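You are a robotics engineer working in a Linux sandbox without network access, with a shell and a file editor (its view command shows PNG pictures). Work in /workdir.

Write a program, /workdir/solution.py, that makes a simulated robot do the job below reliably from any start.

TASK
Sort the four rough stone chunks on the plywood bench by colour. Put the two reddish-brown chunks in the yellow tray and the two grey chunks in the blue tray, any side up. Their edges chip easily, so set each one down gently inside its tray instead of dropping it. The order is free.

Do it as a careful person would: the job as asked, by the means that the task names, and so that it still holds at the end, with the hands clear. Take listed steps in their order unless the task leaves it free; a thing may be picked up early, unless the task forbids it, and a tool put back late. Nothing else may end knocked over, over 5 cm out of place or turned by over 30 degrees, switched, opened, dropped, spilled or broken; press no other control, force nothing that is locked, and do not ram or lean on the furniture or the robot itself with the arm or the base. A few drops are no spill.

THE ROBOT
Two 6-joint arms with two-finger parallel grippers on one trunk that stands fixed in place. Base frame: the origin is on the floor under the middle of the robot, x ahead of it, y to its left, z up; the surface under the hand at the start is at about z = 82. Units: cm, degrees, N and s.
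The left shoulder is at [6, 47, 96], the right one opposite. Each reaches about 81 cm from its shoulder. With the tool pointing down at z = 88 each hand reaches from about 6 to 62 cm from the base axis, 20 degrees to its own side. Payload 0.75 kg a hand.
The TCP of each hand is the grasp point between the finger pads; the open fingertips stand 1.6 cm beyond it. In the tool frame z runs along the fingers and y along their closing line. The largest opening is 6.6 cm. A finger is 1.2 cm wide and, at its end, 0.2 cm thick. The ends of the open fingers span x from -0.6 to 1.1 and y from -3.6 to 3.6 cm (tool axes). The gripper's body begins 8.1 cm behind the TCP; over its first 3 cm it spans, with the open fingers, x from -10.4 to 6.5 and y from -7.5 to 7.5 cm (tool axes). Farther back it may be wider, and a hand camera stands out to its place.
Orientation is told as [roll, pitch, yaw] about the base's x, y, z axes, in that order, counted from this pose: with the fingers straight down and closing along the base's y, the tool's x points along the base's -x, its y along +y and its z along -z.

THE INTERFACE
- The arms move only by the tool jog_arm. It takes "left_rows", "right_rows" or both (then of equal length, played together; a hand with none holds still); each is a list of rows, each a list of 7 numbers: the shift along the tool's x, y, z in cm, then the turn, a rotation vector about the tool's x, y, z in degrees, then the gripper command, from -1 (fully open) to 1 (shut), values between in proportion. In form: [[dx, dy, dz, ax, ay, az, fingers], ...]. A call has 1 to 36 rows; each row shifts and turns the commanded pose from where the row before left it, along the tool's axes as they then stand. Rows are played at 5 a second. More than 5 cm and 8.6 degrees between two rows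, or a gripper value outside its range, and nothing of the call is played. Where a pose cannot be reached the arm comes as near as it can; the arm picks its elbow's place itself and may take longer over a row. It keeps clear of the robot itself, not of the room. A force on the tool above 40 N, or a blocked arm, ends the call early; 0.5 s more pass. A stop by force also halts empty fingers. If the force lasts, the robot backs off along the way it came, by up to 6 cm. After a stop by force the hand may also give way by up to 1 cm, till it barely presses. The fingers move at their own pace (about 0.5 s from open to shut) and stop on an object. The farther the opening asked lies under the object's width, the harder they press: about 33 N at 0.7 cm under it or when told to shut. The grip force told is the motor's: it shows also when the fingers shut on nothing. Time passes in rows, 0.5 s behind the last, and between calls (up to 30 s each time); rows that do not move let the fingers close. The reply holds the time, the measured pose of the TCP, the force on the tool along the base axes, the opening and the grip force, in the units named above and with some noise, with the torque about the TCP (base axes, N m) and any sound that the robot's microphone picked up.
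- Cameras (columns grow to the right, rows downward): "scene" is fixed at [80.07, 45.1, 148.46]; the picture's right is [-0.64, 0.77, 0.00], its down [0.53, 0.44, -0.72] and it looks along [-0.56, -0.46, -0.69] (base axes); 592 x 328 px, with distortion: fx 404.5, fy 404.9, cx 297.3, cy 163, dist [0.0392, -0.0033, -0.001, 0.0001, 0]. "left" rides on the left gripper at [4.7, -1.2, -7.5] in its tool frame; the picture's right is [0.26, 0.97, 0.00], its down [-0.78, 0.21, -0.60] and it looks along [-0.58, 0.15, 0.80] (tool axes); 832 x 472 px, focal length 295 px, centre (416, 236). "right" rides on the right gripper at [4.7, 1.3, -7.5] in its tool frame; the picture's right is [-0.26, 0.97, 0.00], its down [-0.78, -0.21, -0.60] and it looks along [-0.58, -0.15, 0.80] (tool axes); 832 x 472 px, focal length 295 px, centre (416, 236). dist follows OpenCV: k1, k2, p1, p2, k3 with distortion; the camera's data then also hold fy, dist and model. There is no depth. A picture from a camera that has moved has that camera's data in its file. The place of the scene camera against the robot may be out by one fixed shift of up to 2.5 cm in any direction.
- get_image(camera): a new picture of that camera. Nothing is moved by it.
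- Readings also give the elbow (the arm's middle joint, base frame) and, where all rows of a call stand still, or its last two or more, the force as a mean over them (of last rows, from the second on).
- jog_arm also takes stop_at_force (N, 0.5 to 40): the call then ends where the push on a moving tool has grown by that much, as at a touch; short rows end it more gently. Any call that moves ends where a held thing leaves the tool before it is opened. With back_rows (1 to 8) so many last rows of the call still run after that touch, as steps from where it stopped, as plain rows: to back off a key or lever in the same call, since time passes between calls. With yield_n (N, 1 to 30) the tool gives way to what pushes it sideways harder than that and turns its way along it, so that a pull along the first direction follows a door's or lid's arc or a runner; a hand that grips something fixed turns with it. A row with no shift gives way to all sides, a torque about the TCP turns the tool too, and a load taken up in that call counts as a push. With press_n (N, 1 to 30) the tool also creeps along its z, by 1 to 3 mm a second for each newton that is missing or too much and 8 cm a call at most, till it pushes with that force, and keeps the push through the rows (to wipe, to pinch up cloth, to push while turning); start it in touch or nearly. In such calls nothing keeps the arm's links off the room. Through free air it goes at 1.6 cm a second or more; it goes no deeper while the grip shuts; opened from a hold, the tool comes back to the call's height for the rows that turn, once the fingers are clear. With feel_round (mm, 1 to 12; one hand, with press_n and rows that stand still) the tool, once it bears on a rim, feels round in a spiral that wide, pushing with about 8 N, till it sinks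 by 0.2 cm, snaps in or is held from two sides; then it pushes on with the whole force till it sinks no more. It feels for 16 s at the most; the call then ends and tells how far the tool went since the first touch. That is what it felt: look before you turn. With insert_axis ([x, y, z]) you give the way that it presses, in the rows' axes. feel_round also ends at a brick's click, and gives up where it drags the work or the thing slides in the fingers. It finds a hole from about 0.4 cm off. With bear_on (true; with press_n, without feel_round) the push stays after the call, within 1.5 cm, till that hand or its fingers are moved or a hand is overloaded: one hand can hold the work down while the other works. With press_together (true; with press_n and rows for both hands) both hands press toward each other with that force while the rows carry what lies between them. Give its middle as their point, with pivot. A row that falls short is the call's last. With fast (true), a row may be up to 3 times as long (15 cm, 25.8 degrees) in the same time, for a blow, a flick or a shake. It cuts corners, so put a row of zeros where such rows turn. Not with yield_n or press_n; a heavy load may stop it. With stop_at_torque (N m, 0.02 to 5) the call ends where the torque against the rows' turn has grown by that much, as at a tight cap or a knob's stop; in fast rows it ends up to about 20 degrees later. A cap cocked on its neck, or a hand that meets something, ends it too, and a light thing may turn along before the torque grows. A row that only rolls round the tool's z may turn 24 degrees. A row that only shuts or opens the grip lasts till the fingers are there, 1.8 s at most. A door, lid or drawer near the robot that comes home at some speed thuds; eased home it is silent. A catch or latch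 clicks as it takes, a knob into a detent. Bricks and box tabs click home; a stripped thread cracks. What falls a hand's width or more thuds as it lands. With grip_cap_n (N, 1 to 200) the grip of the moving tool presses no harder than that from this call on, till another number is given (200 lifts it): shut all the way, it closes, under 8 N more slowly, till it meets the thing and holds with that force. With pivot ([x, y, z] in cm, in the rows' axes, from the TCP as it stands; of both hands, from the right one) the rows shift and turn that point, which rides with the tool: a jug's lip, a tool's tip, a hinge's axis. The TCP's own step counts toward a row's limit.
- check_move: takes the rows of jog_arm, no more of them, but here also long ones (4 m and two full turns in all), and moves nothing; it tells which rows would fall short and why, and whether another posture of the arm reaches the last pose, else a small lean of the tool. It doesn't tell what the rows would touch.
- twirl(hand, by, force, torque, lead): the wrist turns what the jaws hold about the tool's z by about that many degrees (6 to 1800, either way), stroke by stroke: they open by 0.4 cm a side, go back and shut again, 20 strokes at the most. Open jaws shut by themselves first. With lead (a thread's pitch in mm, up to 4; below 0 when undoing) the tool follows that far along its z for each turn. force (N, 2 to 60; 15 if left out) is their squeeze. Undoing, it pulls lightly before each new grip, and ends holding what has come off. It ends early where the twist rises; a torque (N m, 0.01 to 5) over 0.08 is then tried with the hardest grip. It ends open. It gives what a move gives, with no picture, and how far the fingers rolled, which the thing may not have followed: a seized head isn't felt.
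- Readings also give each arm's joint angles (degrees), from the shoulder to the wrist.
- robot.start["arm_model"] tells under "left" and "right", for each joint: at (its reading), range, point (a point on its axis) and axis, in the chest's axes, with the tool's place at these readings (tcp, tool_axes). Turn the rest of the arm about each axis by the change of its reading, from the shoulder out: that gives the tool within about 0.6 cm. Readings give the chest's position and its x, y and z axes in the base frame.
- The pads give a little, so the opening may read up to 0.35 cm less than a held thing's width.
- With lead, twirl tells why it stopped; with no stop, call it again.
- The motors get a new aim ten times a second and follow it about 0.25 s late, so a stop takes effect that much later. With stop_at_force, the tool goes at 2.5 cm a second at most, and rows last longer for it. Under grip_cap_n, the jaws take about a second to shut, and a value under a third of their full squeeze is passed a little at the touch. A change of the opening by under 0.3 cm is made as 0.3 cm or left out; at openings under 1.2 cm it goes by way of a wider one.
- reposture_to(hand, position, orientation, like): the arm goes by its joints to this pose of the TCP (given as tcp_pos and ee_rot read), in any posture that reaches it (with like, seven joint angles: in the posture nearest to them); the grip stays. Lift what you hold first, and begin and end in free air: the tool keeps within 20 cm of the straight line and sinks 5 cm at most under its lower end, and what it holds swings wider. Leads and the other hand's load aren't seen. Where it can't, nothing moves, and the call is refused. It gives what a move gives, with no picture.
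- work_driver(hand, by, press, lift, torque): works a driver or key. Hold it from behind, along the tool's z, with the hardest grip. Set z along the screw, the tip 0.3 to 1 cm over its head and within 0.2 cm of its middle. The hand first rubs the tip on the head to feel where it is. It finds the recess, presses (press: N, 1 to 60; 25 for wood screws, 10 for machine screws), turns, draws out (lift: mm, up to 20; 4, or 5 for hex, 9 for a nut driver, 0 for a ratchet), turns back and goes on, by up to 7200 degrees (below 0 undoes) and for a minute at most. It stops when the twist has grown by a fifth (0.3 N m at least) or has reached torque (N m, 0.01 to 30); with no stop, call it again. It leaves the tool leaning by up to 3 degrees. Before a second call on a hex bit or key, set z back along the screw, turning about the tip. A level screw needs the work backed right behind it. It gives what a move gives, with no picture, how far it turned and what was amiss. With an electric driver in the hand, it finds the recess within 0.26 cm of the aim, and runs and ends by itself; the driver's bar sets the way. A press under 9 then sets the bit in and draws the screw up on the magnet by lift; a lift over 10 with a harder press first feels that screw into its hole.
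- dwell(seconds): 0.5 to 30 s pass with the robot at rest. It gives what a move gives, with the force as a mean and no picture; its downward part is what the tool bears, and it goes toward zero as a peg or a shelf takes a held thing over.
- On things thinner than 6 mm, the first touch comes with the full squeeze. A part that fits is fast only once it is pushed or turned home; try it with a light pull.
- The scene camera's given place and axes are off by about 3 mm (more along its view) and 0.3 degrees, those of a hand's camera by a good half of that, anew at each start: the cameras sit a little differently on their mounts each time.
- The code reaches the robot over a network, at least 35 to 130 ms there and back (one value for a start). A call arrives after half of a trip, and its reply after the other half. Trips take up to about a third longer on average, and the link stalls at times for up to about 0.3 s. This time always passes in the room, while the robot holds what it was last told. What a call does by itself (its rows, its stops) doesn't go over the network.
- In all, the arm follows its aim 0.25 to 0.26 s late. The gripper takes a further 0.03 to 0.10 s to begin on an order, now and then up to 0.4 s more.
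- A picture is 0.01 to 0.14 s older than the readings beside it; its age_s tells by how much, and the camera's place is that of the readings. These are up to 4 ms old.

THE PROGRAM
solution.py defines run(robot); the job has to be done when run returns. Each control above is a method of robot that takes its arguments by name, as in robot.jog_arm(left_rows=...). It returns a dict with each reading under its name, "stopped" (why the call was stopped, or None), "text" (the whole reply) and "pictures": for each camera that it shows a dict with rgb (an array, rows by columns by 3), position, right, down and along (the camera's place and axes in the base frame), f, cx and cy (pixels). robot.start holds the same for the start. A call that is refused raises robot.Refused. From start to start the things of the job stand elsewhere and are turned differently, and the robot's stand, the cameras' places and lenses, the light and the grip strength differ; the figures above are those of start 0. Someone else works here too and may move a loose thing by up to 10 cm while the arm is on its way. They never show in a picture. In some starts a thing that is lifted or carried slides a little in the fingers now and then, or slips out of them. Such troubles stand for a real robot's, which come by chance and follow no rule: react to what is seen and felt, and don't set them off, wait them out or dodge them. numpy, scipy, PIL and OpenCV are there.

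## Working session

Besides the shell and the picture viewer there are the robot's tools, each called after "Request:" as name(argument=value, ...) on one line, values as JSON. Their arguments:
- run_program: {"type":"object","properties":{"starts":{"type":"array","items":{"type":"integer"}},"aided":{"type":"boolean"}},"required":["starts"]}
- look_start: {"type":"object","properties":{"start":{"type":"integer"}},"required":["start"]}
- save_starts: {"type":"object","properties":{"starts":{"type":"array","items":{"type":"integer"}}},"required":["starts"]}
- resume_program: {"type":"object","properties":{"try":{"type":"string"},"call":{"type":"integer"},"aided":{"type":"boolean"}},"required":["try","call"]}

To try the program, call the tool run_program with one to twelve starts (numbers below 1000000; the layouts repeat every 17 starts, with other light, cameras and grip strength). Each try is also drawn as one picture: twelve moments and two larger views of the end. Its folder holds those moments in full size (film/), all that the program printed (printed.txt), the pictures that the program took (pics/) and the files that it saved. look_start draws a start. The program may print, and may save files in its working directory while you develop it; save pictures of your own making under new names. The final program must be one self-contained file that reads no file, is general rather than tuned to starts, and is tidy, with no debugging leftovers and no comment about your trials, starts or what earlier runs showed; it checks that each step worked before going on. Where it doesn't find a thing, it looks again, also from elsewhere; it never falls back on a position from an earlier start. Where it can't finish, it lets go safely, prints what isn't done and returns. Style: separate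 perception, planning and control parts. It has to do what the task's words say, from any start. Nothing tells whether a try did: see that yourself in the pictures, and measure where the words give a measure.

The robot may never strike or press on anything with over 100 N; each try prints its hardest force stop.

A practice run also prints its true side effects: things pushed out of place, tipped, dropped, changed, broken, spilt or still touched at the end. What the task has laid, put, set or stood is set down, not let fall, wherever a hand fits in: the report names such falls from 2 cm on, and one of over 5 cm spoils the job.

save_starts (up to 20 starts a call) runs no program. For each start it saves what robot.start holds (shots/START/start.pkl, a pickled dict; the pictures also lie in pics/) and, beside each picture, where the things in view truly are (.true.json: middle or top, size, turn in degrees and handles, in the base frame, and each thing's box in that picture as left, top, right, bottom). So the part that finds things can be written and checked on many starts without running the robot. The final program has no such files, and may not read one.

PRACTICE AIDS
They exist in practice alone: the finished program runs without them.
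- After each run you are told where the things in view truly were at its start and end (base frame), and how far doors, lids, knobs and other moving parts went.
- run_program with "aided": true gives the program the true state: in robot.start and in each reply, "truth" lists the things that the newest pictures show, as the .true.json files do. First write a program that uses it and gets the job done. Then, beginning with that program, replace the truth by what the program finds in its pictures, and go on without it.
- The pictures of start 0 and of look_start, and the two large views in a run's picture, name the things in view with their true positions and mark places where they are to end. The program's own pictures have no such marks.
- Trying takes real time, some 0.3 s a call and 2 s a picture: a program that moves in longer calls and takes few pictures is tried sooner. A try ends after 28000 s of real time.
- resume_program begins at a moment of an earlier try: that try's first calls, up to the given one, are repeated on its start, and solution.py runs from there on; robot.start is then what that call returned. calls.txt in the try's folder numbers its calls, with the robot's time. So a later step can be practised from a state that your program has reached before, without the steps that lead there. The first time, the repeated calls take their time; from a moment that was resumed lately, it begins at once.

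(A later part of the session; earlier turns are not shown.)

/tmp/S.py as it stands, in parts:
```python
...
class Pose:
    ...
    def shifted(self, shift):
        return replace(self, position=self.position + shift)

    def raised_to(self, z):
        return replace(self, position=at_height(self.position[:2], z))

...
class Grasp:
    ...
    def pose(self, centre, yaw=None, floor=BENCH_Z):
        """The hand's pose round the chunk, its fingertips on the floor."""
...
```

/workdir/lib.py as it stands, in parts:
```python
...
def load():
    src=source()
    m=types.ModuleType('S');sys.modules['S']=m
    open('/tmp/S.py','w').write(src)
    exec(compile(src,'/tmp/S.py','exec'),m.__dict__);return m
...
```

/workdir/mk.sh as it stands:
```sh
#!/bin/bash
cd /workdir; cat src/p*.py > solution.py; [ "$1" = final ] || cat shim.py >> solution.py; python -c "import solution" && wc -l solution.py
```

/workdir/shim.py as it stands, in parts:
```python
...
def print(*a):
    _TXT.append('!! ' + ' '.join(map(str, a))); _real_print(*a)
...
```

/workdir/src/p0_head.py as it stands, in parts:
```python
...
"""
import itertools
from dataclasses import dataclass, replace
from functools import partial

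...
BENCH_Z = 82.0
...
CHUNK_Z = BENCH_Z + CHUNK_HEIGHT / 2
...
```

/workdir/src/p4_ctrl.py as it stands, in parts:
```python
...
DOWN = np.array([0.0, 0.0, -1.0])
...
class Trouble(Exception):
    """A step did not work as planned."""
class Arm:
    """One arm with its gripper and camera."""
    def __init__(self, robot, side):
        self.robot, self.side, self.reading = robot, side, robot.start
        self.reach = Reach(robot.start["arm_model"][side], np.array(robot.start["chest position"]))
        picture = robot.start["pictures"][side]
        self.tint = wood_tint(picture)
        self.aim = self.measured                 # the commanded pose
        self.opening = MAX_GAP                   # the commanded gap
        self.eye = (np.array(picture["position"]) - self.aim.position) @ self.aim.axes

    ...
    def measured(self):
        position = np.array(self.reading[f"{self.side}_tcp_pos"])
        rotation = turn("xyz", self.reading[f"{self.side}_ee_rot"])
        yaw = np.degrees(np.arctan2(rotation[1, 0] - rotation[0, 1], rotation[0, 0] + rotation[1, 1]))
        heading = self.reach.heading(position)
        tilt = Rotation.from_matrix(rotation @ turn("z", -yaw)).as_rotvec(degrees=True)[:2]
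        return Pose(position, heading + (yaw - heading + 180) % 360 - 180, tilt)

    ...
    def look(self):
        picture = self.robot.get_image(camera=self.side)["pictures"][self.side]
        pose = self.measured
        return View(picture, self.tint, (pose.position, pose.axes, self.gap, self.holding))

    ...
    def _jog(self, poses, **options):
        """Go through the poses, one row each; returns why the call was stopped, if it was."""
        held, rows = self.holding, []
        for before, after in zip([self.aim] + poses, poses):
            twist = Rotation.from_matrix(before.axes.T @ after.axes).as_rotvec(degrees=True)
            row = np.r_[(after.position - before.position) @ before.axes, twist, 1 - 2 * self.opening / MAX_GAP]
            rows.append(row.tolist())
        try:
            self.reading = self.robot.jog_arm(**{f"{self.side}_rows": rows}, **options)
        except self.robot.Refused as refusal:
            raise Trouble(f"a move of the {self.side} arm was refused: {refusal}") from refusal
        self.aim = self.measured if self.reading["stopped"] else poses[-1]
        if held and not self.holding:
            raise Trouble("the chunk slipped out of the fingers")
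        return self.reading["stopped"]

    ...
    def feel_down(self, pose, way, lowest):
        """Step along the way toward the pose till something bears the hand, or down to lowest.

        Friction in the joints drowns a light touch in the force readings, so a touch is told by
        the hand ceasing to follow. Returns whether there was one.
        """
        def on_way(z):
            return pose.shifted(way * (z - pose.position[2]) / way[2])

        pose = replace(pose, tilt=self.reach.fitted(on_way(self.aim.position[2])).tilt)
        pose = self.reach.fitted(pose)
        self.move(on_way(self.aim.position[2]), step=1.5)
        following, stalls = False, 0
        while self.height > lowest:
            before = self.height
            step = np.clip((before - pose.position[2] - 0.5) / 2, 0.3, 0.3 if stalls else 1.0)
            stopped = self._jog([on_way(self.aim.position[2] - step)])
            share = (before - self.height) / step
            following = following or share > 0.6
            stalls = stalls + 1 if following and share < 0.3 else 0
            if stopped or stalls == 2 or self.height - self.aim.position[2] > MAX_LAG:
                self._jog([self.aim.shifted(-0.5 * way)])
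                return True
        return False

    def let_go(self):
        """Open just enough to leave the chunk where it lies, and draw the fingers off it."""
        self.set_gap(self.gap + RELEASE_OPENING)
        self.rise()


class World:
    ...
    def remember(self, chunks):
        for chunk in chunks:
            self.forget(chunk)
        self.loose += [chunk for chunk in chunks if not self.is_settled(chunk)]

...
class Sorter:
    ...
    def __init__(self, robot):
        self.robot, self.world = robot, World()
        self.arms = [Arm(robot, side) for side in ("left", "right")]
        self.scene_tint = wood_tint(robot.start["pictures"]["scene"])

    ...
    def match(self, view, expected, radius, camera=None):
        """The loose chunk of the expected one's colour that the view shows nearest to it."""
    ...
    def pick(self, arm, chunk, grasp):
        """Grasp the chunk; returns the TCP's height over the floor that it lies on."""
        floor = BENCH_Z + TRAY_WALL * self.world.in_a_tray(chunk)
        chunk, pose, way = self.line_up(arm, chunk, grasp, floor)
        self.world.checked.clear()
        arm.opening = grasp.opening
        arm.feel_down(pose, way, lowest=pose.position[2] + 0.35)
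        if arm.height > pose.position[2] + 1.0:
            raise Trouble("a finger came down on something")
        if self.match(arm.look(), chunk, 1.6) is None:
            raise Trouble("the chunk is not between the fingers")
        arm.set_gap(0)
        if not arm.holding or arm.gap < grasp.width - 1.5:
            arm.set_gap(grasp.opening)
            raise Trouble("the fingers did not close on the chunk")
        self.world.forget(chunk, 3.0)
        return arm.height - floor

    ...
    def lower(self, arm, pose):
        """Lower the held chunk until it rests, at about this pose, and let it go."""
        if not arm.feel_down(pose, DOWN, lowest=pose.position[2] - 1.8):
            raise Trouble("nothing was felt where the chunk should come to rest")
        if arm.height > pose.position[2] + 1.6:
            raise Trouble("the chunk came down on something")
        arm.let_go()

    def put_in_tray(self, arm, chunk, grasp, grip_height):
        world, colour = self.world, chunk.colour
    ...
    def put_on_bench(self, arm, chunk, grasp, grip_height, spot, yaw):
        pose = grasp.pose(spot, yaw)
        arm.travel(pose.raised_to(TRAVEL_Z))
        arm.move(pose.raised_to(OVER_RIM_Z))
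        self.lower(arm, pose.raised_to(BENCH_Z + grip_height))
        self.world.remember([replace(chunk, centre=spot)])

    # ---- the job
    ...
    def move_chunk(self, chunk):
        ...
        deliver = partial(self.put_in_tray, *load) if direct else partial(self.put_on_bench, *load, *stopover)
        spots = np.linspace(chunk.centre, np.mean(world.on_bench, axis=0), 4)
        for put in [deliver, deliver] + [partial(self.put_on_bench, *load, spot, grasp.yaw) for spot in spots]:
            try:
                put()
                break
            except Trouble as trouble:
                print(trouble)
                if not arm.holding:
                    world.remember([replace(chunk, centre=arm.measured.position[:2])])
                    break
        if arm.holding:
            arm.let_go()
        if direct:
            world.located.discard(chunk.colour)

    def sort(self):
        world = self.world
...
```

```bash
cd /workdir && cut -c1-210 runs/009_start1/trace.txt | grep -v "chunks ->" | sed -n 1,260p
```

```text
>> survey []
  1 t2.4 l n9 [30.32, 42.28, 105.81] [-0.5, 0.2, 0.0] lag [ 0.32 -0.03 -0.17] F [12.7, -4.0, 4.1] gap 6.6 0.0 
  2 t5.6 r n13 [30.08, -42.46, 105.7] [0.7, 0.8, 0.0] lag [ 0.08 -0.17 -0.28] F [12.7, 3.3, 6.2] gap 6.6 0.0 
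  3 pic scene
     fit_tray -> <yellow [38.36 24.85] 116> skew [-0.32  0.48  0.  ] doubt 0.59 
     fit_tray -> <blue [ 44.15 -23.12] 154> skew [-0.57  0.26 -0.  ] doubt 0.72 
>> inspect_tray [grey]
  4 t8.5 r n10 [40.06, -21.41, 100.27] [0.5, 0.5, -26.1] lag [-0.21 -0.19  0.27] F [-13.7, -10.8, -6.1] gap 6.6 0.1 
  5 pic right
     fit_tray -> <blue [ 46.83 -22.29] 154> skew [-1.12 -0.41 -0.04] doubt 0.49 
>> inspect_tray [red]
  6 t11.3 r n10 [30.22, -42.18, 105.56] [0.9, 0.5, 0.0] lag [ 0.22  0.11 -0.42] F [14.6, 3.9, 3.9] gap 6.6 0.0 
  7 t13.7 l n9 [35.94, 29.12, 100.09] [-0.1, -0.3, -63.4] lag [-0.5   0.36  0.09] F [-11.6, 7.2, -3.7] gap 6.6 0.1 
  8 pic left
     fit_tray -> <yellow [40.59 24.74] 118> skew [ 1.04 -0.55 -0.09] doubt 0.46 
>> move_chunk [<grey [36.53  2.72] w1 t0 s0.12 a13>]
  9 t16.5 l n9 [30.1, 42.21, 105.72] [-0.4, 0.2, -0.3] lag [ 0.1  -0.1  -0.26] F [12.5, -3.3, 4.3] gap 6.6 0.1 
  10 t20.3 r n16 [34.18, -1.33, 98.54] [0.2, -0.3, 58.2] lag [ 0.01 -0.21  0.54] F [-15.6, -26.1, -8.7] gap 6.6 0.1 
  11 pic right
     plan_grasp -> <grasp yaw 10 p 0.0 r 0 w 4.00 o 6.30> 
  12 t22.8 r n8 [36.39, 1.37, 97.1] [4.7, -4.2, 10.3] lag [-0.28 -0.03  0.6 ] F [-4.9, -4.9, 1.9] gap 6.6 0.1 
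  13 pic right
  14 t24.2 r n4 [37.06, 2.29, 90.0] [3.5, -3.2, 9.9] lag [-0.25  0.12  0.8 ] F [2.0, 5.0, 6.1] gap 6.6 0.1 
  15 pic right
     triangulate -> [[-1.01  0.98], [37.08  2.22]] 
>> feel_down [<[37.28  2.25 83.6 ] 10 [ 1.01 -0.98]>, [ 0.  0. -1.]]
  16 t25.3 r n2 [37.17, 2.25, 89.57] [1.8, -1.9, 10.0] lag [-0.11 -0.    0.37] F [-18.1, -28.8, -4.1] gap 6.29 0.0 
  17 t26.1 r n1 [37.2, 2.31, 88.91] [1.9, -2.0, 10.0] lag [-0.08  0.06  0.71] F [2.2, 4.5, 5.3] gap 6.29 0.1 
  18 t26.8 r n1 [37.25, 2.38, 88.1] [2.0, -2.1, 10.0] lag [-0.03  0.13  0.9 ] F [3.0, 4.8, 6.1] gap 6.29 0.1 
  19 t27.6 r n1 [37.23, 2.36, 87.09] [2.0, -2.1, 10.0] lag [-0.05  0.11  0.89] F [2.6, 5.2, 6.5] gap 6.29 0.0 
  20 t28.3 r n1 [37.27, 2.39, 86.15] [2.0, -2.1, 10.0] lag [-0.01  0.14  0.95] F [3.4, 5.0, 6.5] gap 6.29 0.1 
  21 t29.1 r n1 [37.3, 2.46, 85.23] [2.0, -2.2, 10.0] lag [0.02 0.21 1.03] F [3.5, 4.0, 5.1] gap 6.29 0.0 
  22 t29.9 r n1 [37.27, 2.37, 84.54] [1.9, -2.1, 10.0] lag [-0.01  0.12  0.91] F [-2.5, -4.1, 4.4] gap 6.29 0.0 
  23 t30.6 r n1 [37.25, 2.35, 84.08] [1.9, -2.0, 10.0] lag [-0.03  0.1   0.75] F [4.8, 6.8, 4.9] gap 6.29 0.1 
  24 t31.4 r n1 [37.28, 2.39, 84.02] [2.0, -2.1, 10.0] lag [0.   0.14 0.98] F [4.1, 5.9, 6.5] gap 6.29 0.1 
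  25 t32.3 r n1 [37.28, 2.42, 83.63] [2.0, -2.1, 10.0] lag [0.   0.17 0.89] F [3.5, 5.9, 7.0] gap 6.29 0.1 
     feel_down -> False 
  26 pic right
  27 t33.6 r n2 [37.48, 1.97, 83.53] [1.4, -2.1, 9.6] lag [ 0.2  -0.28  0.8 ] F [-16.7, -26.6, 2.9] gap 4.42 21.2 
>> put_in_tray [., <grey [37.2   2.52] w1 t0 s0.19 a16>, <grasp yaw 10 p 0.0 r 0 w 4.00 o 6.30>, 1.53]
  28 t35.5 r n7 [37.17, 1.98, 91.02] [2.0, -2.0, 9.7] lag [-0.11 -0.27 -2.48] F [-1.1, -0.6, -10.4] gap 4.42 21.2 
  29 t37.9 r n9 [41.86, -19.69, 95.22] [-1.2, 1.3, -25.9] lag [-0.2   0.24 -1.28] F [17.5, 13.7, -0.7] gap 4.42 20.6 
  30 pic right
     fit_tray -> <blue [ 45.8  -21.78] 153> skew [0.99 3.44 0.  ] doubt 0.64 
  31 t39.3 r n3 [42.16, -19.87, 91.78] [0.8, 0.2, -26.4] lag [-0.01  0.1   0.78] F [2.0, 1.9, 5.6] gap 4.42 20.9 
  32 pic right
     fit_tray -> <blue [ 46.38 -22.27] 153> skew [-1.04  0.85 -0.76] doubt 0.31 
     plan_set_down -> [[ 49.22 -23.74], -27.38] 
  33 t41.2 r n4 [49.14, -23.63, 91.04] [1.7, 0.3, -27.2] lag [-0.26  0.2   0.04] F [-18.5, -9.0, -4.3] gap 4.42 20.9 
  34 pic right
     fit_tray -> <blue [ 46.45 -22.21] 154> skew [-1.17  0.71  0.31] doubt 0.04 (0.8s)
     plan_set_down -> [[ 49.32 -23.62], -26.25] 
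>> feel_down [<[ 49.5  -23.71  83.93] -26 [ 1.17 -0.71]>, [ 0.  0. -1.]]
  35 t43.1 r n2 [49.22, -23.62, 91.05] [1.7, 0.2, -26.4] lag [-0.28  0.09  0.05] F [-18.0, -9.6, -3.6] gap 4.42 20.8 
  36 t43.9 r n1 [49.46, -23.5, 90.59] [2.0, 0.0, -26.4] lag [-0.04  0.21  0.59] F [1.9, 1.2, 5.3] gap 4.42 21.3 
  37 t44.6 r n1 [49.51, -23.49, 89.7] [2.1, -0.1, -26.4] lag [0.01 0.22 0.7 ] F [2.3, 1.2, 4.8] gap 4.42 21.2 
  38 t45.4 r n1 [49.52, -23.5, 88.68] [2.1, -0.1, -26.3] lag [0.02 0.21 0.68] F [2.3, 1.6, 3.7] gap 4.42 20.7 
  39 t46.1 r n1 [49.53, -23.49, 87.78] [2.1, -0.1, -26.3] lag [0.03 0.22 0.78] F [3.3, 1.3, 5.1] gap 4.42 21.0 
  40 t46.9 r n1 [49.57, -23.49, 86.75] [2.1, -0.1, -26.3] lag [0.07 0.22 0.75] F [2.8, 2.0, 5.1] gap 4.42 20.5 
  41 t47.6 r n1 [49.54, -23.51, 85.68] [2.1, -0.1, -26.4] lag [0.04 0.2  0.68] F [2.6, -0.1, 5.0] gap 4.42 20.8 
  42 t48.4 r n1 [49.6, -23.5, 85.01] [2.1, -0.1, -26.4] lag [0.1  0.21 0.64] F [2.8, 1.1, 4.7] gap 4.42 20.6 
  43 t49.1 r n1 [49.59, -23.47, 84.73] [2.1, -0.1, -26.4] lag [0.09 0.24 0.66] F [3.4, 0.9, 5.8] gap 4.42 20.1 
  44 t49.9 r n1 [49.58, -23.5, 84.43] [2.1, -0.2, -26.4] lag [0.08 0.21 0.66] F [2.4, 1.7, 5.0] gap 4.42 20.3 
  45 t50.6 r n1 [49.61, -23.48, 84.1] [2.0, -0.1, -26.4] lag [0.11 0.23 0.62] F [0.7, 1.5, 4.6] gap 4.42 20.7 
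  46 t51.4 r n1 [49.63, -23.47, 84.05] [2.1, -0.2, -26.4] lag [0.13 0.24 0.87] F [0.9, 0.4, 7.2] gap 4.42 21.0 
  47 t52.1 r n1 [49.66, -23.47, 84.02] [2.2, -0.2, -26.4] lag [0.16 0.24 1.14] F [2.7, 3.0, 15.2] gap 4.42 20.8 
  48 t52.9 r n1 [49.66, -23.47, 84.03] [2.2, -0.2, -26.4] lag [0.16 0.24 0.65] F [1.2, 0.4, 9.5] gap 4.42 21.5 
     feel_down -> True 
  49 t54.5 r n2 [49.67, -23.45, 84.08] [2.3, -0.3, -26.4] lag [0.17 0.26 0.7 ] F [3.2, 2.6, 1.8] gap 5.51 0.0 
  50 t56.4 r n7 [49.14, -23.61, 91.69] [0.1, 1.6, -26.1] lag [-0.36  0.1  -1.81] F [-0.7, 0.8, -8.2] gap 5.51 0.2 
>> inspect_tray [grey]
  51 t58.0 r n5 [42.92, -20.29, 98.85] [-0.6, 1.1, -25.9] lag [ 0.35  0.01 -1.15] F [14.1, 10.4, 0.4] gap 6.6 0.0 
  52 pic right
     fit_tray -> <blue [ 46.37 -22.21] 153> skew [-0.65  0.87  0.01] doubt 0.35 
>> move_chunk [<red [32.81 12.19] w1 t0 s0.16 a15>]
  53 t60.8 r n10 [30.36, -42.44, 105.63] [0.8, 0.5, 0.1] lag [ 0.36 -0.15 -0.35] F [13.8, 3.9, 3.7] gap 6.6 0.1 
  54 t63.5 l n11 [29.97, 15.89, 98.19] [0.2, 0.1, -52.0] lag [-0.07  0.1   0.19] F [-8.1, 12.5, -3.0] gap 6.6 0.2 
  55 pic left
     plan_grasp -> <grasp yaw -114 p 0.0 r 0 w 4.08 o 6.38> 
  56 t66.2 l n9 [32.63, 10.81, 96.76] [0.4, -0.1, -113.2] lag [-0.05  0.34  0.26] F [-10.9, 16.5, -4.6] gap 6.6 0.1 
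  57 pic left
  58 t67.7 l n4 [32.44, 10.24, 89.9] [0.8, -0.3, -113.6] lag [ 0.21 -0.12  0.7 ] F [2.5, -2.7, 6.8] gap 6.6 0.0 
  59 pic left
!! the chunk is no longer where it was
>> move_chunk [<red [44.83 11.39] w1 t0 s0.18 a17>]
  60 t69.2 l n4 [32.13, 10.67, 91.89] [-1.5, 1.1, -113.5] lag [-0.1   0.31 -1.61] F [0.8, 0.3, -9.3] gap 6.6 0.1 
  61 t71.7 l n10 [41.26, 14.43, 98.14] [0.2, -0.4, -42.9] lag [-0.22 -0.03  0.14] F [-16.7, 14.6, -6.9] gap 6.6 0.0 
  62 pic left
     plan_grasp -> <grasp yaw -12 p 0.0 r 0 w 3.79 o 6.09> 
  63 t73.7 l n5 [45.72, 10.87, 96.76] [-0.1, -0.2, -12.8] lag [-0.25 -0.02  0.26] F [-22.7, 18.8, -7.8] gap 6.6 0.0 
  64 pic left
  65 t75.2 l n4 [45.98, 10.78, 90.02] [-0.3, -0.5, -12.5] lag [-0.14 -0.15  0.82] F [4.1, -4.2, 6.6] gap 6.6 0.1 
  66 pic left
     triangulate -> [[ 1.35 -1.22], [46.23 11.3 ]] 
>> feel_down [<[46.42 11.26 83.6 ] -12 [-1.35  1.22]>, [ 0.  0. -1.]]
  67 t76.3 l n2 [46.29, 11.14, 89.55] [-1.4, 0.7, -12.4] lag [-0.13 -0.12  0.35] F [-13.2, 11.6, 0.1] gap 6.09 0.1 
  68 t77.0 l n1 [46.45, 11.06, 89.04] [-1.8, 0.3, -12.4] lag [ 0.03 -0.2   0.84] F [2.6, -4.4, 5.7] gap 6.09 0.0 
  69 t77.8 l n1 [46.52, 10.97, 87.93] [-1.8, 0.4, -12.4] lag [ 0.1  -0.29  0.73] F [3.9, -4.5, 6.1] gap 6.09 0.0 
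  70 t78.5 l n1 [46.54, 10.96, 86.94] [-1.8, 0.4, -12.4] lag [ 0.12 -0.3   0.74] F [4.8, -3.5, 6.5] gap 6.09 0.1 
  71 t79.3 l n1 [46.51, 10.97, 85.9] [-1.8, 0.3, -12.4] lag [ 0.09 -0.29  0.7 ] F [3.3, -4.3, 6.6] gap 6.09 0.1 
  72 t80.0 l n1 [46.56, 11.06, 85.01] [-1.8, 0.3, -12.4] lag [ 0.14 -0.2   0.71] F [4.1, -4.4, 6.6] gap 6.09 0.0 
  73 t80.8 l n1 [46.56, 11.04, 84.41] [-1.7, 0.5, -12.4] lag [ 0.14 -0.22  0.56] F [-0.1, -0.5, 5.6] gap 6.09 0.2 
  74 t81.5 l n1 [46.63, 11.0, 84.23] [-1.8, 0.3, -12.4] lag [ 0.21 -0.26  0.69] F [4.2, -4.0, 5.1] gap 6.09 0.0 
  75 t82.3 l n1 [46.6, 10.99, 83.95] [-1.8, 0.3, -12.4] lag [ 0.18 -0.27  0.7 ] F [3.8, -2.9, 5.5] gap 6.09 0.1 
  76 t83.0 l n1 [46.64, 10.97, 83.82] [-1.9, 0.2, -12.4] lag [ 0.22 -0.29  0.87] F [5.6, -5.1, 9.7] gap 6.09 0.2 
     feel_down -> False 
  77 pic left
  78 t84.8 l n2 [46.55, 10.78, 83.81] [-2.2, 0.1, -12.4] lag [ 0.13 -0.48  0.86] F [-3.3, 2.2, 7.0] gap 3.77 21.1 
>> put_in_tray [., <red [45.78 10.93] w1 t0 s0.17 a16>, <grasp yaw -12 p 0.0 r 0 w 3.79 o 6.09>, 1.81]
  79 t86.8 l n7 [46.28, 11.16, 91.47] [-0.6, 3.3, -12.5] lag [-0.14 -0.1  -2.03] F [1.1, -1.3, -8.6] gap 3.77 21.4 
  80 t88.9 l n8 [37.95, 29.23, 95.65] [-0.9, 0.9, -61.5] lag [-0.09 -0.21 -0.85] F [15.2, -9.3, -0.8] gap 3.71 19.4 
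  81 pic left
     fit_tray -> <yellow [40.77 24.89] 119> skew [ 1.52 -0.64 -0.01] doubt 0.57 
  82 t90.4 l n3 [38.86, 28.44, 91.49] [0.2, -0.8, -61.0] lag [ 0.06 -0.02  0.49] F [3.5, -1.0, 5.8] gap 3.71 20.0 
  83 pic left
     fit_tray -> <yellow [40.72 24.96] 119> skew [ 1.76 -0.27  0.17] doubt 0.10 
     plan_set_down -> [[42.28 22.17], -60.70] 
  84 t92.2 l n4 [42.23, 22.3, 91.1] [-1.0, -1.5, -61.0] lag [-0.15  0.3   0.1 ] F [-14.8, 10.2, -3.4] gap 3.71 19.2 
  85 pic left
     fit_tray -> <yellow [40.64 24.94] 116> skew [ 2.27 -1.05 -2.55] doubt 0.05 (0.6s)
     plan_set_down -> [[42.06 22.07], -63.60] 
>> feel_down [<[42.15 21.89 84.21] -64 [-2.27  1.05]>, [ 0.  0. -1.]]
  86 t93.9 l n2 [42.09, 22.12, 91.14] [-1.6, -1.8, -63.3] lag [-0.06  0.23  0.14] F [-12.2, 8.7, -3.0] gap 3.71 20.3 
  87 t94.9 l n1 [42.33, 21.91, 90.7] [-1.3, -2.2, -63.4] lag [0.18 0.02 0.7 ] F [2.0, -1.1, 5.8] gap 3.71 19.6 
  88 t95.6 l n1 [42.38, 21.9, 89.67] [-1.3, -2.2, -63.3] lag [0.23 0.01 0.67] F [2.7, -1.6, 5.6] gap 3.71 19.7 
  89 t96.4 l n1 [42.37, 21.9, 88.64] [-1.4, -2.2, -63.3] lag [0.22 0.01 0.64] F [2.4, -0.9, 5.5] gap 3.71 19.4 
  90 t97.2 l n1 [42.45, 21.81, 87.74] [-1.4, -2.2, -63.3] lag [ 0.3  -0.08  0.74] F [3.1, -2.1, 5.1] gap 3.71 19.7 
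  91 t97.9 l n1 [42.39, 21.82, 86.75] [-1.4, -2.2, -63.3] lag [ 0.24 -0.07  0.75] F [3.2, -1.0, 5.9] gap 3.71 19.2 
  92 t98.7 l n1 [42.43, 21.81, 85.8] [-1.4, -2.2, -63.3] lag [ 0.28 -0.08  0.8 ] F [3.7, -1.8, 6.1] gap 3.71 19.3 
  93 t99.4 l n1 [42.38, 21.73, 85.16] [-1.3, -2.2, -63.4] lag [ 0.23 -0.16  0.7 ] F [2.8, -2.0, 6.2] gap 3.71 19.4 
  94 t100.3 l n1 [42.4, 21.71, 84.86] [-1.3, -2.2, -63.4] lag [ 0.25 -0.18  0.7 ] F [2.1, -2.8, 4.9] gap 3.71 19.3 
  95 t101.1 l n1 [42.39, 21.72, 84.59] [-1.3, -2.2, -63.4] lag [ 0.24 -0.17  0.73] F [2.3, -2.0, 5.2] gap 3.71 19.5 
  96 t101.9 l n1 [42.41, 21.73, 84.21] [-1.3, -2.2, -63.4] lag [ 0.26 -0.16  0.65] F [2.1, -3.0, 5.5] gap 3.71 19.3 
  97 t102.6 l n1 [42.46, 21.69, 84.17] [-1.2, -2.4, -63.5] lag [ 0.31 -0.2   0.91] F [4.5, -2.3, 11.7] gap 3.71 19.6 
  98 t103.4 l n1 [42.47, 21.69, 84.17] [-1.2, -2.5, -63.5] lag [ 0.32 -0.2   1.21] F [4.0, -3.0, 16.3] gap 3.71 20.0 
  99 t104.2 l n1 [42.47, 21.7, 84.17] [-1.3, -2.5, -63.5] lag [ 0.32 -0.19  0.71] F [1.5, -1.0, 8.6] gap 3.71 19.0 
     feel_down -> True 
  100 t105.1 l n2 [42.5, 21.75, 84.16] [-1.2, -2.5, -63.5] lag [ 0.35 -0.14  0.7 ] F [-0.5, 1.3, 6.9] gap 4.76 0.0 
  101 t107.1 l n7 [41.96, 21.99, 91.98] [-2.9, -0.1, -63.7] lag [-0.19  0.1  -1.52] F [1.2, -0.5, -8.4] gap 4.79 0.1 
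>> inspect_tray [red]
  102 t108.6 l n5 [38.83, 28.32, 99.39] [-0.7, 0.4, -63.7] lag [ 0.13 -0.52 -0.61] F [15.2, -8.8, 1.7] gap 6.6 0.1 
  103 pic left
     fit_tray -> <yellow [40.07 24.65] 118> skew [ 1.38 -0.2  -0.  ] doubt 0.37 
>> move_chunk [<grey [46.97  0.21] w1 t0 s0.15 a16>]
  104 t111.3 l n9 [30.31, 42.19, 105.83] [-0.4, 0.0, -0.3] lag [ 0.31 -0.12 -0.15] F [12.9, -2.9, 4.5] gap 6.6 0.1 
  105 t114.9 r n15 [42.76, -4.81, 98.44] [0.6, -6.2, 48.5] lag [-0.08 -0.26  0.44] F [-20.9, -23.1, -8.7] gap 6.6 0.1 
  106 pic right
     plan_grasp -> <grasp yaw 31 p 12.0 r 0 w 4.09 o 6.39> 
  107 t116.7 r n5 [44.31, -1.46, 96.92] [0.9, -13.4, 31.1] lag [-0.05 -0.24  0.42] F [-18.1, -23.3, -5.5] gap 6.6 0.0 
  108 pic right
  109 t118.2 r n4 [45.75, -0.05, 89.68] [0.4, -12.0, 31.4] lag [-0.26  0.05  0.48] F [-21.6, -26.2, -3.4] gap 6.6 0.1 
  110 pic right
     triangulate -> [[-1.15  0.96], [46.59  0.12]] 
>> feel_down [<[46.73  0.21 83.74] 31 [  7.38 -11.22]>, [ 0.18  0.11 -0.98]]
  111 t119.3 r n2 [45.39, -0.49, 87.12] [0.0, -11.1, 31.7] lag [-0.35 -0.09 -2.08] F [24.3, 29.0, -1.0] gap 6.6 0.0 
  112 t120.0 r n1 [45.53, -0.34, 87.15] [0.3, -11.8, 31.7] lag [-0.39 -0.05 -1.05] F [4.3, 6.8, -1.1] gap 6.6 0.1 
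  113 t120.8 r n1 [45.76, -0.02, 87.19] [0.7, -12.9, 31.6] lag [-0.34  0.16 -0.01] F [9.9, 12.1, 3.4] gap 6.6 0.0 
  114 t121.5 r n1 [46.08, 0.13, 87.12] [0.9, -13.7, 31.5] lag [-0.2   0.2   0.92] F [0.2, 0.6, 5.0] gap 6.6 0.0 
  115 t122.3 r n1 [46.07, 0.08, 85.74] [0.7, -13.0, 31.6] lag [-0.4   0.04  0.54] F [-18.1, -21.7, 1.2] gap 6.6 0.1 
  116 t123.1 r n1 [46.26, 0.11, 84.92] [0.7, -13.0, 31.5] lag [-0.34 -0.02  0.47] F [-17.3, -20.5, 1.1] gap 6.6 0.2 
  117 t123.8 r n1 [46.29, 0.2, 84.56] [0.7, -13.0, 31.5] lag [-0.37  0.04  0.45] F [-18.6, -21.5, 1.4] gap 6.6 0.0 
  118 t124.6 r n1 [46.38, 0.26, 84.21] [0.7, -13.0, 31.5] lag [-0.34  0.06  0.4 ] F [-19.6, -22.7, 0.8] gap 6.6 0.0 
  119 t125.3 r n1 [46.44, 0.29, 83.98] [0.7, -13.0, 31.5] lag [-0.33  0.06  0.47] F [-19.1, -22.7, 1.4] gap 6.6 0.0 
     feel_down -> False 
  120 pic right
  121 t127.1 r n2 [46.65, 0.42, 83.98] [0.9, -13.6, 31.3] lag [-0.12  0.19  0.47] F [7.5, 10.7, 6.4] gap 4.11 20.5 
>> put_in_tray [., <grey [46.85  0.46] w1 t0 s0.18 a17>, <grasp yaw 31 p 12.0 r 0 w 4.09 o 6.39>, 1.98]
  122 t129.3 r n6 [46.4, 0.1, 91.12] [1.2, -14.9, 31.1] lag [-0.37 -0.13 -2.38] F [-17.8, -20.8, -4.8] gap 0.0 15.9 stopped in row 6 (right hand): the held thing left the tool; the commanded pose is now the mea
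!! the chunk slipped out of the fingers
>> inspect_tray [grey]
  123 t130.5 r n3 [46.29, -0.03, 91.96] [1.0, -14.5, 31.0] lag [-0.11 -0.13 -1.54] F [-7.1, -8.1, -7.8] gap 0.0 15.3 
  124 t133.2 r n11 [42.7, -19.96, 98.92] [-0.3, 0.4, -26.6] lag [ 0.18  0.29 -1.08] F [17.6, 13.6, 2.0] gap 6.6 0.0 
  125 pic right
     fit_tray -> <blue [ 46.46 -22.11] 153> skew [-0.25  0.57 -0.  ] doubt 0.36 
>> move_chunk [<red [37.22  5.57] w1 t0 s0.18 a16>]
  126 t136.1 r n10 [30.23, -42.34, 105.55] [1.0, -0.1, -0.1] lag [ 0.23 -0.05 -0.43] F [12.4, 4.4, 4.0] gap 6.6 0.1 
  127 t139.2 l n13 [34.34, 9.37, 97.96] [0.0, 0.3, -52.8] lag [-0.15  0.17 -0.04] F [-12.6, 16.1, -6.2] gap 6.6 0.0 
  128 pic left
     plan_grasp -> <grasp yaw -67 p 0.0 r 0 w 4.25 o 6.55> 
  129 t140.7 l n3 [36.53, 4.18, 96.43] [0.0, 0.4, -66.3] lag [-0.13  0.28 -0.07] F [-15.4, 23.0, -7.0] gap 6.6 0.0 
  130 pic left
  131 t142.2 l n4 [36.51, 3.88, 89.55] [0.1, 0.0, -66.7] lag [0.03 0.05 0.35] F [1.9, -2.7, 5.9] gap 6.6 0.0 
  132 pic left
     triangulate -> [[ 1.06 -1.68], [36.8   4.26]] 
>> feel_down [<[36.88  4.08 83.6 ] -67 [-1.06  1.68]>, [ 0.  0. -1.]]
  133 t143.3 l n2 [36.74, 4.08, 89.18] [-1.9, -0.1, -66.7] lag [-0.14  0.   -0.02] F [-9.6, 12.1, -0.3] gap 6.6 0.0 
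  134 t144.0 l n1 [36.84, 3.93, 88.54] [-1.8, -0.4, -66.7] lag [-0.04 -0.15  0.34] F [2.1, -4.0, 7.0] gap 6.6 0.2 
  135 t144.8 l n1 [36.93, 3.87, 87.47] [-1.9, -0.4, -66.8] lag [ 0.05 -0.21  0.27] F [3.2, -4.2, 5.9] gap 6.6 0.1 
  136 t145.5 l n1 [36.93, 3.87, 86.5] [-1.9, -0.4, -66.7] lag [ 0.05 -0.21  0.3 ] F [2.6, -4.6, 5.4] gap 6.6 0.1 
  137 t146.3 l n1 [36.93, 3.9, 85.57] [-1.9, -0.4, -66.8] lag [ 0.05 -0.18  0.37] F [3.8, -3.9, 5.5] gap 6.6 0.0 
  138 t147.1 l n1 [36.93, 3.9, 84.82] [-1.8, -0.4, -66.8] lag [ 0.05 -0.18  0.35] F [3.6, -3.2, 5.7] gap 6.6 0.1 
  139 t147.8 l n1 [36.93, 3.9, 84.4] [-1.9, -0.4, -66.7] lag [ 0.05 -0.18  0.3 ] F [2.8, -4.4, 5.6] gap 6.6 0.0 
  140 t148.7 l n1 [36.91, 3.93, 83.97] [-1.9, -0.1, -66.7] lag [ 0.03 -0.15  0.16] F [-2.2, 1.5, 5.2] gap 6.6 0.1 
  141 t149.4 l n1 [36.97, 3.87, 83.9] [-1.9, -0.4, -66.9] lag [ 0.09 -0.21  0.39] F [6.6, -8.6, 12.2] gap 6.6 0.2 
     feel_down -> False 
  142 pic left
  143 t151.2 l n2 [36.57, 3.64, 83.89] [-2.2, -0.4, -67.4] lag [-0.31 -0.44  0.38] F [7.2, -12.6, 13.4] gap 4.15 21.0 
>> put_in_tray [., <red [36.58  4.08] w1 t0 s0.19 a16>, <grasp yaw -67 p 0.0 r 0 w 4.25 o 6.55>, 1.89]
  144 t152.9 l n6 [36.5, 4.31, 90.92] [-2.5, 2.5, -66.8] lag [-0.38  0.23 -2.58] F [-1.8, 2.1, -10.5] gap 4.15 20.6 
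  145 t155.5 l n10 [37.73, 29.1, 95.41] [-1.0, 1.3, -62.7] lag [ 0.15 -0.28 -1.09] F [15.2, -8.7, -0.1] gap 4.15 21.0 
  146 pic left
     fit_tray -> <yellow [40.28 24.81] 118> skew [ 1.61 -0.64 -0.01] doubt 0.57 
  147 t157.0 l n3 [38.48, 28.44, 91.26] [0.0, -0.2, -62.2] lag [0.12 0.04 0.26] F [2.7, -1.1, 6.4] gap 4.15 20.6 
  148 pic left
     fit_tray -> <yellow [40.2  24.76] 117> skew [ 1.6  -0.61 -1.07] doubt 0.13 
     plan_set_down -> [[38.74 27.61], -62.74] (0.7s)
>> feel_down [<[38.83 27.43 84.29] -63 [-1.6   0.61]>, [ 0.  0. -1.]]
  149 t159.0 l n2 [38.62, 27.7, 90.84] [-1.5, -0.8, -62.8] lag [-0.21  0.27 -0.16] F [-9.0, 6.1, -0.2] gap 4.15 20.8 
  150 t159.9 l n1 [39.03, 27.45, 90.29] [-1.0, -1.5, -62.8] lag [0.2  0.02 0.29] F [1.6, -0.6, 5.9] gap 4.15 20.7 
  151 t160.6 l n1 [39.01, 27.43, 89.27] [-1.0, -1.5, -62.8] lag [ 0.18 -0.    0.27] F [2.5, -1.4, 4.8] gap 4.15 20.8 
  152 t161.4 l n1 [39.01, 27.43, 88.29] [-1.0, -1.5, -62.8] lag [ 0.18 -0.    0.29] F [2.3, -0.9, 5.5] gap 4.15 20.8 
  153 t162.1 l n1 [39.06, 27.39, 87.31] [-1.0, -1.5, -62.8] lag [ 0.23 -0.04  0.31] F [2.8, -2.2, 4.8] gap 4.15 21.0 
  154 t162.9 l n1 [39.07, 27.38, 86.33] [-1.0, -1.5, -62.8] lag [ 0.24 -0.05  0.33] F [2.8, -1.5, 6.1] gap 4.15 20.6 
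  155 t163.6 l n1 [39.03, 27.37, 85.54] [-1.0, -1.5, -62.8] lag [ 0.2  -0.06  0.31] F [2.6, -1.5, 5.8] gap 4.15 21.2 
  156 t164.4 l n1 [39.06, 27.34, 85.15] [-1.0, -1.5, -62.8] lag [ 0.23 -0.09  0.3 ] F [3.0, -1.2, 5.8] gap 4.15 21.2 
  157 t165.1 l n1 [39.09, 27.34, 84.84] [-1.0, -1.5, -62.8] lag [ 0.26 -0.09  0.28] F [2.9, -1.3, 5.7] gap 4.15 21.0 
  158 t165.9 l n1 [39.12, 27.3, 84.57] [-1.0, -1.5, -62.8] lag [ 0.29 -0.13  0.31] F [3.6, -1.4, 5.5] gap 4.15 20.8 
  159 t166.7 l n1 [39.07, 27.31, 84.25] [-1.0, -1.5, -62.8] lag [ 0.24 -0.12  0.29] F [3.8, -1.7, 5.4] gap 4.15 21.0 
  160 t167.5 l n1 [39.06, 27.31, 84.12] [-1.0, -1.6, -62.9] lag [ 0.23 -0.12  0.46] F [2.2, -0.6, 12.4] gap 4.15 20.9 
  161 t168.2 l n1 [39.1, 27.29, 84.11] [-0.9, -1.7, -63.1] lag [ 0.27 -0.14  0.75] F [4.1, -0.9, 21.6] gap 4.15 21.0 
  162 t169.0 l n1 [39.2, 27.21, 84.14] [-0.7, -1.9, -63.1] lag [ 0.37 -0.22  1.08] F [2.8, 0.3, 24.1] gap 4.15 20.9 
  163 t169.7 l n1 [39.19, 27.21, 84.15] [-0.7, -1.9, -63.1] lag [ 0.36 -0.22  0.59] F [-3.0, 3.0, 13.1] gap 4.15 21.1 
     feel_down -> True 
  164 t170.9 l n2 [39.25, 27.24, 84.17] [-0.6, -2.0, -63.1] lag [ 0.42 -0.19  0.61] F [1.5, 1.5, 12.7] gap 5.2 0.1 
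  165 t172.6 l n6 [38.5, 27.57, 92.04] [-2.4, 0.5, -63.1] lag [-0.33  0.14 -1.46] F [0.1, 0.3, -9.5] gap 5.24 0.0 
>> inspect_tray [red]
  166 t174.0 l n4 [38.14, 28.56, 98.63] [-1.1, 1.3, -62.9] lag [-0.07 -0.07 -1.37] F [0.8, 0.5, -9.7] gap 6.6 0.1 
  167 pic left
     fit_tray -> <yellow [39.69 24.47] 119> skew [ 1.18 -0.26 -0.01] doubt 0.37 
>> move_chunk [<grey [45.2  -1.36] w1 t0 s0.17 a17>]
  168 t176.7 l n9 [30.43, 42.24, 105.54] [0.1, 0.5, -0.7] lag [ 0.43 -0.07 -0.44] F [12.7, -2.8, 6.4] gap 6.6 0.0 
  169 t180.2 r n15 [41.82, -5.43, 98.48] [0.1, -3.0, 48.8] lag [-0.07 -0.21  0.48] F [-19.8, -22.8, -9.1] gap 6.6 0.0 
  170 pic right
     plan_grasp -> <grasp yaw 32 p 9.0 r 0 w 4.09 o 6.39> 
  171 t182.1 r n5 [44.09, -1.76, 97.02] [0.8, -11.1, 31.7] lag [ 0.11 -0.26  0.52] F [-19.7, -24.5, -6.7] gap 6.6 0.1 
  172 pic right
  173 t183.6 r n4 [45.08, -0.61, 90.15] [1.0, -11.7, 31.9] lag [-0.01  0.14  0.95] F [3.0, 4.2, 6.4] gap 6.6 0.1 
  174 pic right
     triangulate -> [[-0.93  0.94], [45.56 -0.47]] 
>> feel_down [<[45.71 -0.38 83.71] 32 [ 5.65 -8.61]>, [ 0.13  0.08 -0.99]]
  175 t184.7 r n2 [44.95, -0.8, 89.74] [0.7, -10.8, 31.8] lag [-0.02  0.03  0.54] F [-20.9, -25.0, -4.1] gap 6.6 0.1 
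  176 t185.4 r n1 [45.05, -0.65, 88.95] [0.7, -10.7, 31.8] lag [-0.05  0.1   0.75] F [-7.0, -7.9, 2.6] gap 6.6 0.0 
  177 t186.2 r n1 [45.24, -0.44, 88.12] [0.8, -11.0, 31.8] lag [0.   0.23 0.92] F [0.9, 2.0, 4.9] gap 6.6 0.1 
  178 t186.9 r n1 [45.43, -0.4, 87.22] [0.9, -11.1, 31.7] lag [0.06 0.18 1.02] F [2.4, 3.9, 6.4] gap 6.6 0.1 
  179 t187.7 r n1 [45.53, -0.29, 86.16] [0.9, -11.1, 31.8] lag [0.02 0.21 0.96] F [3.2, 4.4, 6.3] gap 6.6 0.0 
  180 t188.5 r n1 [45.66, -0.26, 84.97] [0.8, -10.9, 31.7] lag [0.02 0.16 0.74] F [-4.6, -4.6, 4.3] gap 6.6 0.0 
  181 t189.3 r n1 [45.67, -0.28, 84.3] [0.6, -10.4, 31.7] lag [-0.02  0.11  0.45] F [-20.0, -22.4, 1.0] gap 6.6 0.0 
  182 t190.1 r n1 [45.73, -0.23, 84.04] [0.6, -10.4, 31.7] lag [0.   0.13 0.49] F [-16.2, -17.4, 1.1] gap 6.6 0.0 
     feel_down -> False 
  183 pic right
  184 t191.9 r n2 [45.87, -0.18, 84.0] [0.8, -10.8, 31.5] lag [0.14 0.18 0.45] F [-7.1, -6.5, 3.1] gap 4.18 21.0 
>> put_in_tray [., <grey [45.85 -0.17] w1 t0 s0.19 a17>, <grasp yaw 32 p 9.0 r 0 w 4.09 o 6.39>, 2.00]
  185 t193.7 r n6 [45.63, -0.41, 90.91] [1.0, -11.6, 31.2] lag [-0.1  -0.05 -2.59] F [0.0, 0.0, -9.8] gap 4.18 20.5 
  186 t196.2 r n10 [40.31, -18.73, 95.35] [-0.7, -8.5, -26.6] lag [ 0.02  0.24 -1.15] F [15.1, 14.6, 0.5] gap 4.18 20.8 
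  187 pic right
     fit_tray -> <blue [ 46.28 -22.12] 153> skew [-0.48  0.92  0.  ] doubt 0.51 
  188 t197.7 r n3 [42.04, -19.77, 91.59] [1.2, -9.2, -27.3] lag [0.   0.2  0.59] F [-4.7, -2.5, 2.4] gap 4.18 21.0 
  189 pic right
     fit_tray -> <blue [ 46.24 -22.27] 153> skew [-1.06  1.09 -0.51] doubt 0.06 
     plan_set_down -> [[ 43.57 -20.9 ], -27.16] (0.6s)
```

View /workdir/runs/009_start1/film.png

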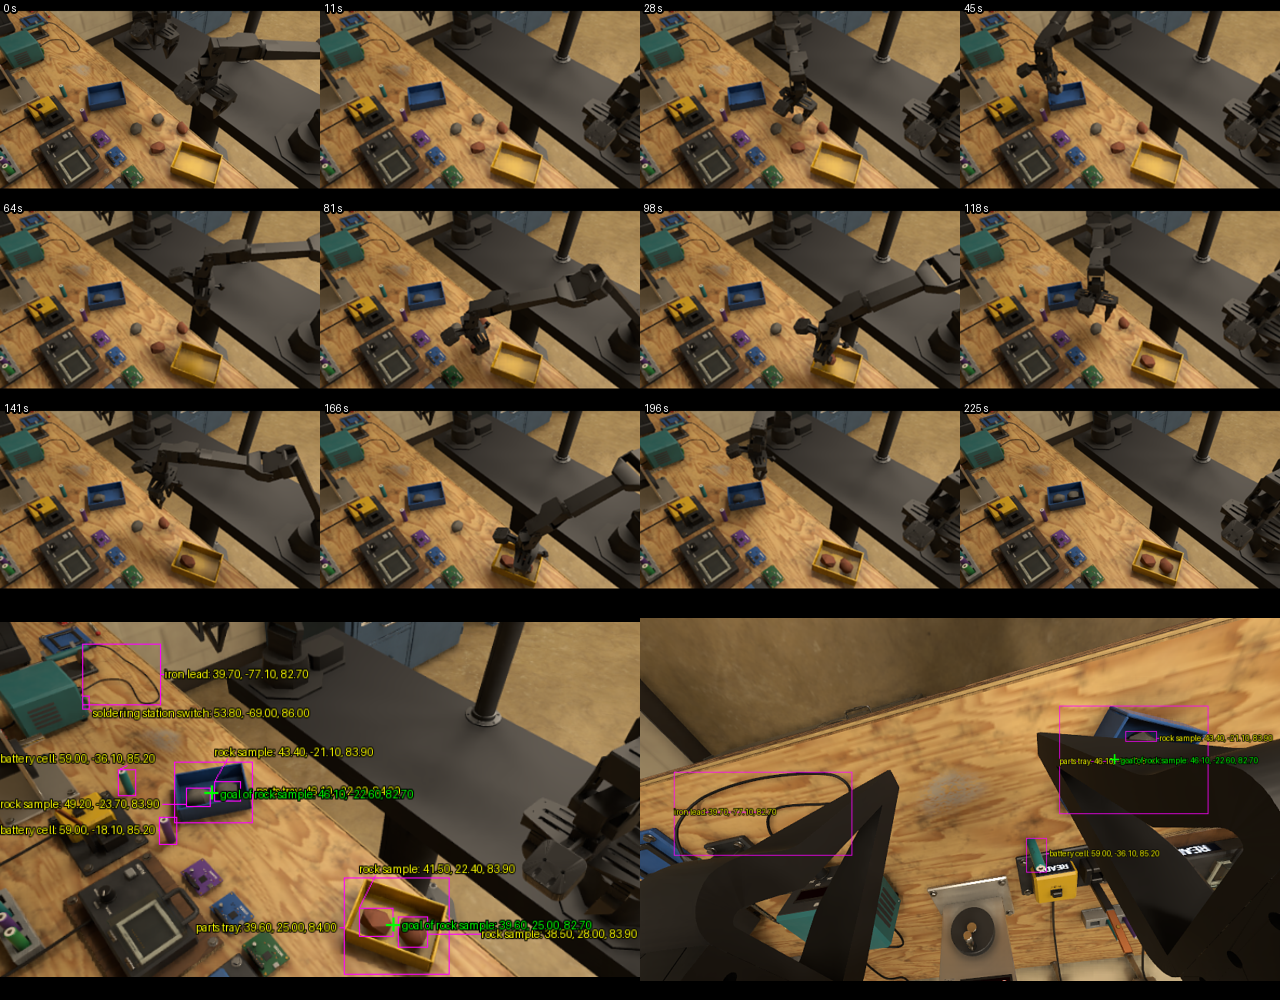

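```bash
cd /workdir && python - <<'EOF'
import pickle,re
st,log=pickle.load(open('runs/009_start1/log.pkl','rb'))
import collections
c=collections.defaultdict(list)
for n,name,k,r in log:
    for l in r['text'].split('\n'):
        if re.match(r'(time_s|left_|right_|chest)',l): continue
        c[re.sub(r'-?[\d.]+','#',l)[:260]].append(n)
for l,ns in c.items(): print(len(ns),ns[:12],l)
print(list(log[121][3].keys()))
print(log[121][3]['stopped'])
for n,name,k,r in log:
    if n in (99,100,101,102,104): print(n,k, r['left_joint angles'])
EOF
```

```text
80 [1, 7, 9, 54, 56, 58, 60, 61, 63, 65, 67, 68] left joints allow a turn about the tool's z of: [#, #]
90 [2, 4, 6, 10, 12, 14, 16, 17, 18, 19, 20, 21] right joints allow a turn about the tool's z of: [#, #]
43 [3, 5, 8, 11, 13, 15, 26, 30, 32, 34, 52, 55] taken
1 [122] stopped in row # (right hand): the held thing left the tool; the commanded pose is now the measured one
['stopped', 'text', 'time_s', 'left_tcp_pos', 'left_ee_rot', 'left_ft_force', 'left_torque', 'left_finger_gap', 'left_gripper_force', 'left_joint angles', 'left_elbow', 'right_tcp_pos', 'right_ee_rot', 'right_ft_force', 'right_torque', 'right_finger_gap', 'right_gripper_force', 'right_joint angles', 'right_elbow', "right joints allow a turn about the tool's z of", 'chest position', 'chest axes', 'stopped in row 6 (right hand)', 'truth', 'pictures']
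stopped in row 6 (right hand): the held thing left the tool; the commanded pose is now the measured one
99 {'left_rows': [[-0.013666279890445296, -0.017025133985330378, -0.49952315022102584, 0.0, 0.0, 0.0, 1.0]]} [33.7, 26.2, 0.0, 96.4, 2.8, 55.9, -31.4]
100 {'left_rows': [[0.0, 0.0, 0.0, 0.0, 0.0, 0.0, -0.45757575757575775], [0.0, 0.0, 0.0, 0.0, 0.0, 0.0, -0.45757575757575775]], 'grip_cap_n': 30} [33.7, 26.2, 0.0, 96.4, 2.8, 55.9, -31.4]
101 {'left_rows': [[-0.04575926049984094, -0.05700582362754781, -1.6725700146567328, 0.0, 0.0, 0.0, -0.45757575757575775], [-0.04575926049984094, -0.05700582362754781, -1.6725700146567328, 0.0, 0.0, 0.0, -0.45757575757575775], [-0.04575926049984094, -0.05700582362754781, -1.6725700146567328, 0.0, 0.0, 0.0, -0.45757575757575775], [-0.045759260499840554, -0.057005823627547324, -1.6725700146567186, 0.0, 0.0, 0.0, -0.45757575757575775], [-0.04575926049984094, -0.05700582362754781, -1.6725700146567328, 0.0, 0.0, 0.0, -0.45757575757575775], [-0.04575926049984094, -0.05700582362754781, -1.6725700146567328, 0.0, 0.0, 0.0, -0.45757575757575775], [0.0, 0.0, 0.0, 0.0, 0.0, 0.0, -0.45757575757575775]]} [33.7, 20.4, 0.0, 89.2, 2.7, 71.8, -30.9]
102 {'left_rows': [[1.8929017605143397, -0.05623396486243002, -1.6764218717540194, -0.487889271293029, 0.3916345881789276, -2.665786426430677e-15, -1.0], [1.9043178184183736, -0.04201210514942067, -1.6638624508452802, -0.487889271293029, 0.39163458817892793, -1.900527899414239e-16, -1.0], [1.9156473498854851, -0.02789803806132592, -1.6511046472609576, -0.4878892712930288, 0.3916345881789277, 8.562082022846275e-16, -1.0], [1.9268890040931985, -0.013893446421366916, -1.6381499821166998, -0.4878892712930289, 0.3916345881789279, -1.0238390338621753e-15, -1.0], [0.0, 0.0, 0.0, 0.0, 0.0, 0.0, -1.0]]} [29.5, 5.1, 0.0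, 96.4, 0.3, 79.2, -34.3]
104 {'left_rows': [[1.9920692996222982, -0.22593378144054457, -0.7475000000000023, 0.0, 0.0, -7.950170962127791, -1.0], [2.004172299602629, 0.05176448202408739, -0.7475000000000023, 0.0, 0.0, -7.950170962127775, -1.0], [1.9777500190084012, 0.3284677007043172, -0.7475000000000023, 0.0, 0.0, -7.950170962127779, -1.0], [1.9133103611638451, 0.5988569361347919, -0.7475000000000023, 0.0, 0.0, -7.950170962127787, -1.0], [1.8120920199173574, 0.8577346206406468, -0.7474999999999881, 0.0, 0.0, -7.950170962127777, -1.0], [1.6760406688003664, 1.100124467785763, -0.7475000000000022, 0.0, 0.0, -7.950170962127791, -1.0], [1.5077715602417117, 1.3213671292339535, -0.7475000000000023, 0.0, 0.0, -7.950170962127777, -1.0], [1.3105192537752903, 1.5172097592547844, -0.7475000000000023, 0.0, 0.0, -7.950170962127777, -1.0], [0.0, 0.0, 0.0, 0.0, 0.0, 0.0, -1.0]]} [10.9, -21.1, 0.0, 111.7, 0.4, 89.3, 10.5]
```

```bash
cd /workdir && python - <<'EOF'
p='src/p4_ctrl.py'; s=open(p).read()
def rep(a,b):
    global s
    assert s.count(a)==1,(s.count(a),a)
    s=s.replace(a,b)
rep('''        self.robot, self.side, self.reading = robot, side, robot.start
''','''        self.robot, self.side, self.reading = robot, side, robot.start
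        self.partner = None                      # the other arm
''')
rep('''        self.aim = self.measured if self.reading["stopped"] else poses[-1]
''','''        self.aim, self.partner.reading = poses[-1], self.reading
        if self.reading["stopped"]:              # a stop leaves both arms commanded where they are
            self.aim, self.partner.aim = self.measured, self.partner.measured
''')
rep('''        self.arms = [Arm(robot, side) for side in ("left", "right")]
''','''        self.arms = left, right = Arm(robot, "left"), Arm(robot, "right")
        left.partner, right.partner = right, left
''')
rep('0.3, 0.3 if stalls else 1.0)','0.25, 0.25 if stalls else 1.0)')
rep('following and share < 0.3','following and share < 0.35')
rep('self.aim.shifted(-0.5 * way)','self.aim.shifted(-0.6 * way)')
rep('lowest=pose.position[2] + 0.35)','lowest=pose.position[2] + 0.6)')
rep('if arm.height > pose.position[2] + 1.0:','if arm.height > pose.position[2] + 1.1:')
rep('''            raise Trouble("the chunk came down on something")
        arm.let_go()
''','''            raise Trouble("the chunk came down on something")
        arm.look()
        arm.let_go()
''')
rep('''        if arm.holding:
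            arm.let_go()
        if direct:''','''        if arm.holding:
            with suppress(Trouble):
                arm.feel_down(arm.aim.raised_to(CHUNK_Z), DOWN, lowest=BENCH_Z)
            arm.let_go()
        world.remember([replace(chunk, centre=arm.measured.position[:2])])
        if direct:''')
rep('''                if not arm.holding:
                    world.remember([replace(chunk, centre=arm.measured.position[:2])])
                    break
''','''                if not arm.holding:
                    break
''')
rep('''        self.world.remember([replace(chunk, centre=spot)])
''','')
open(p,'w').write(s)
p='src/p0_head.py'; s=open(p).read()
rep('import itertools\n','import itertools\nfrom contextlib import suppress\n')
open(p,'w').write(s)
EOF
./mk.sh
```

```text
1240 solution.py
```

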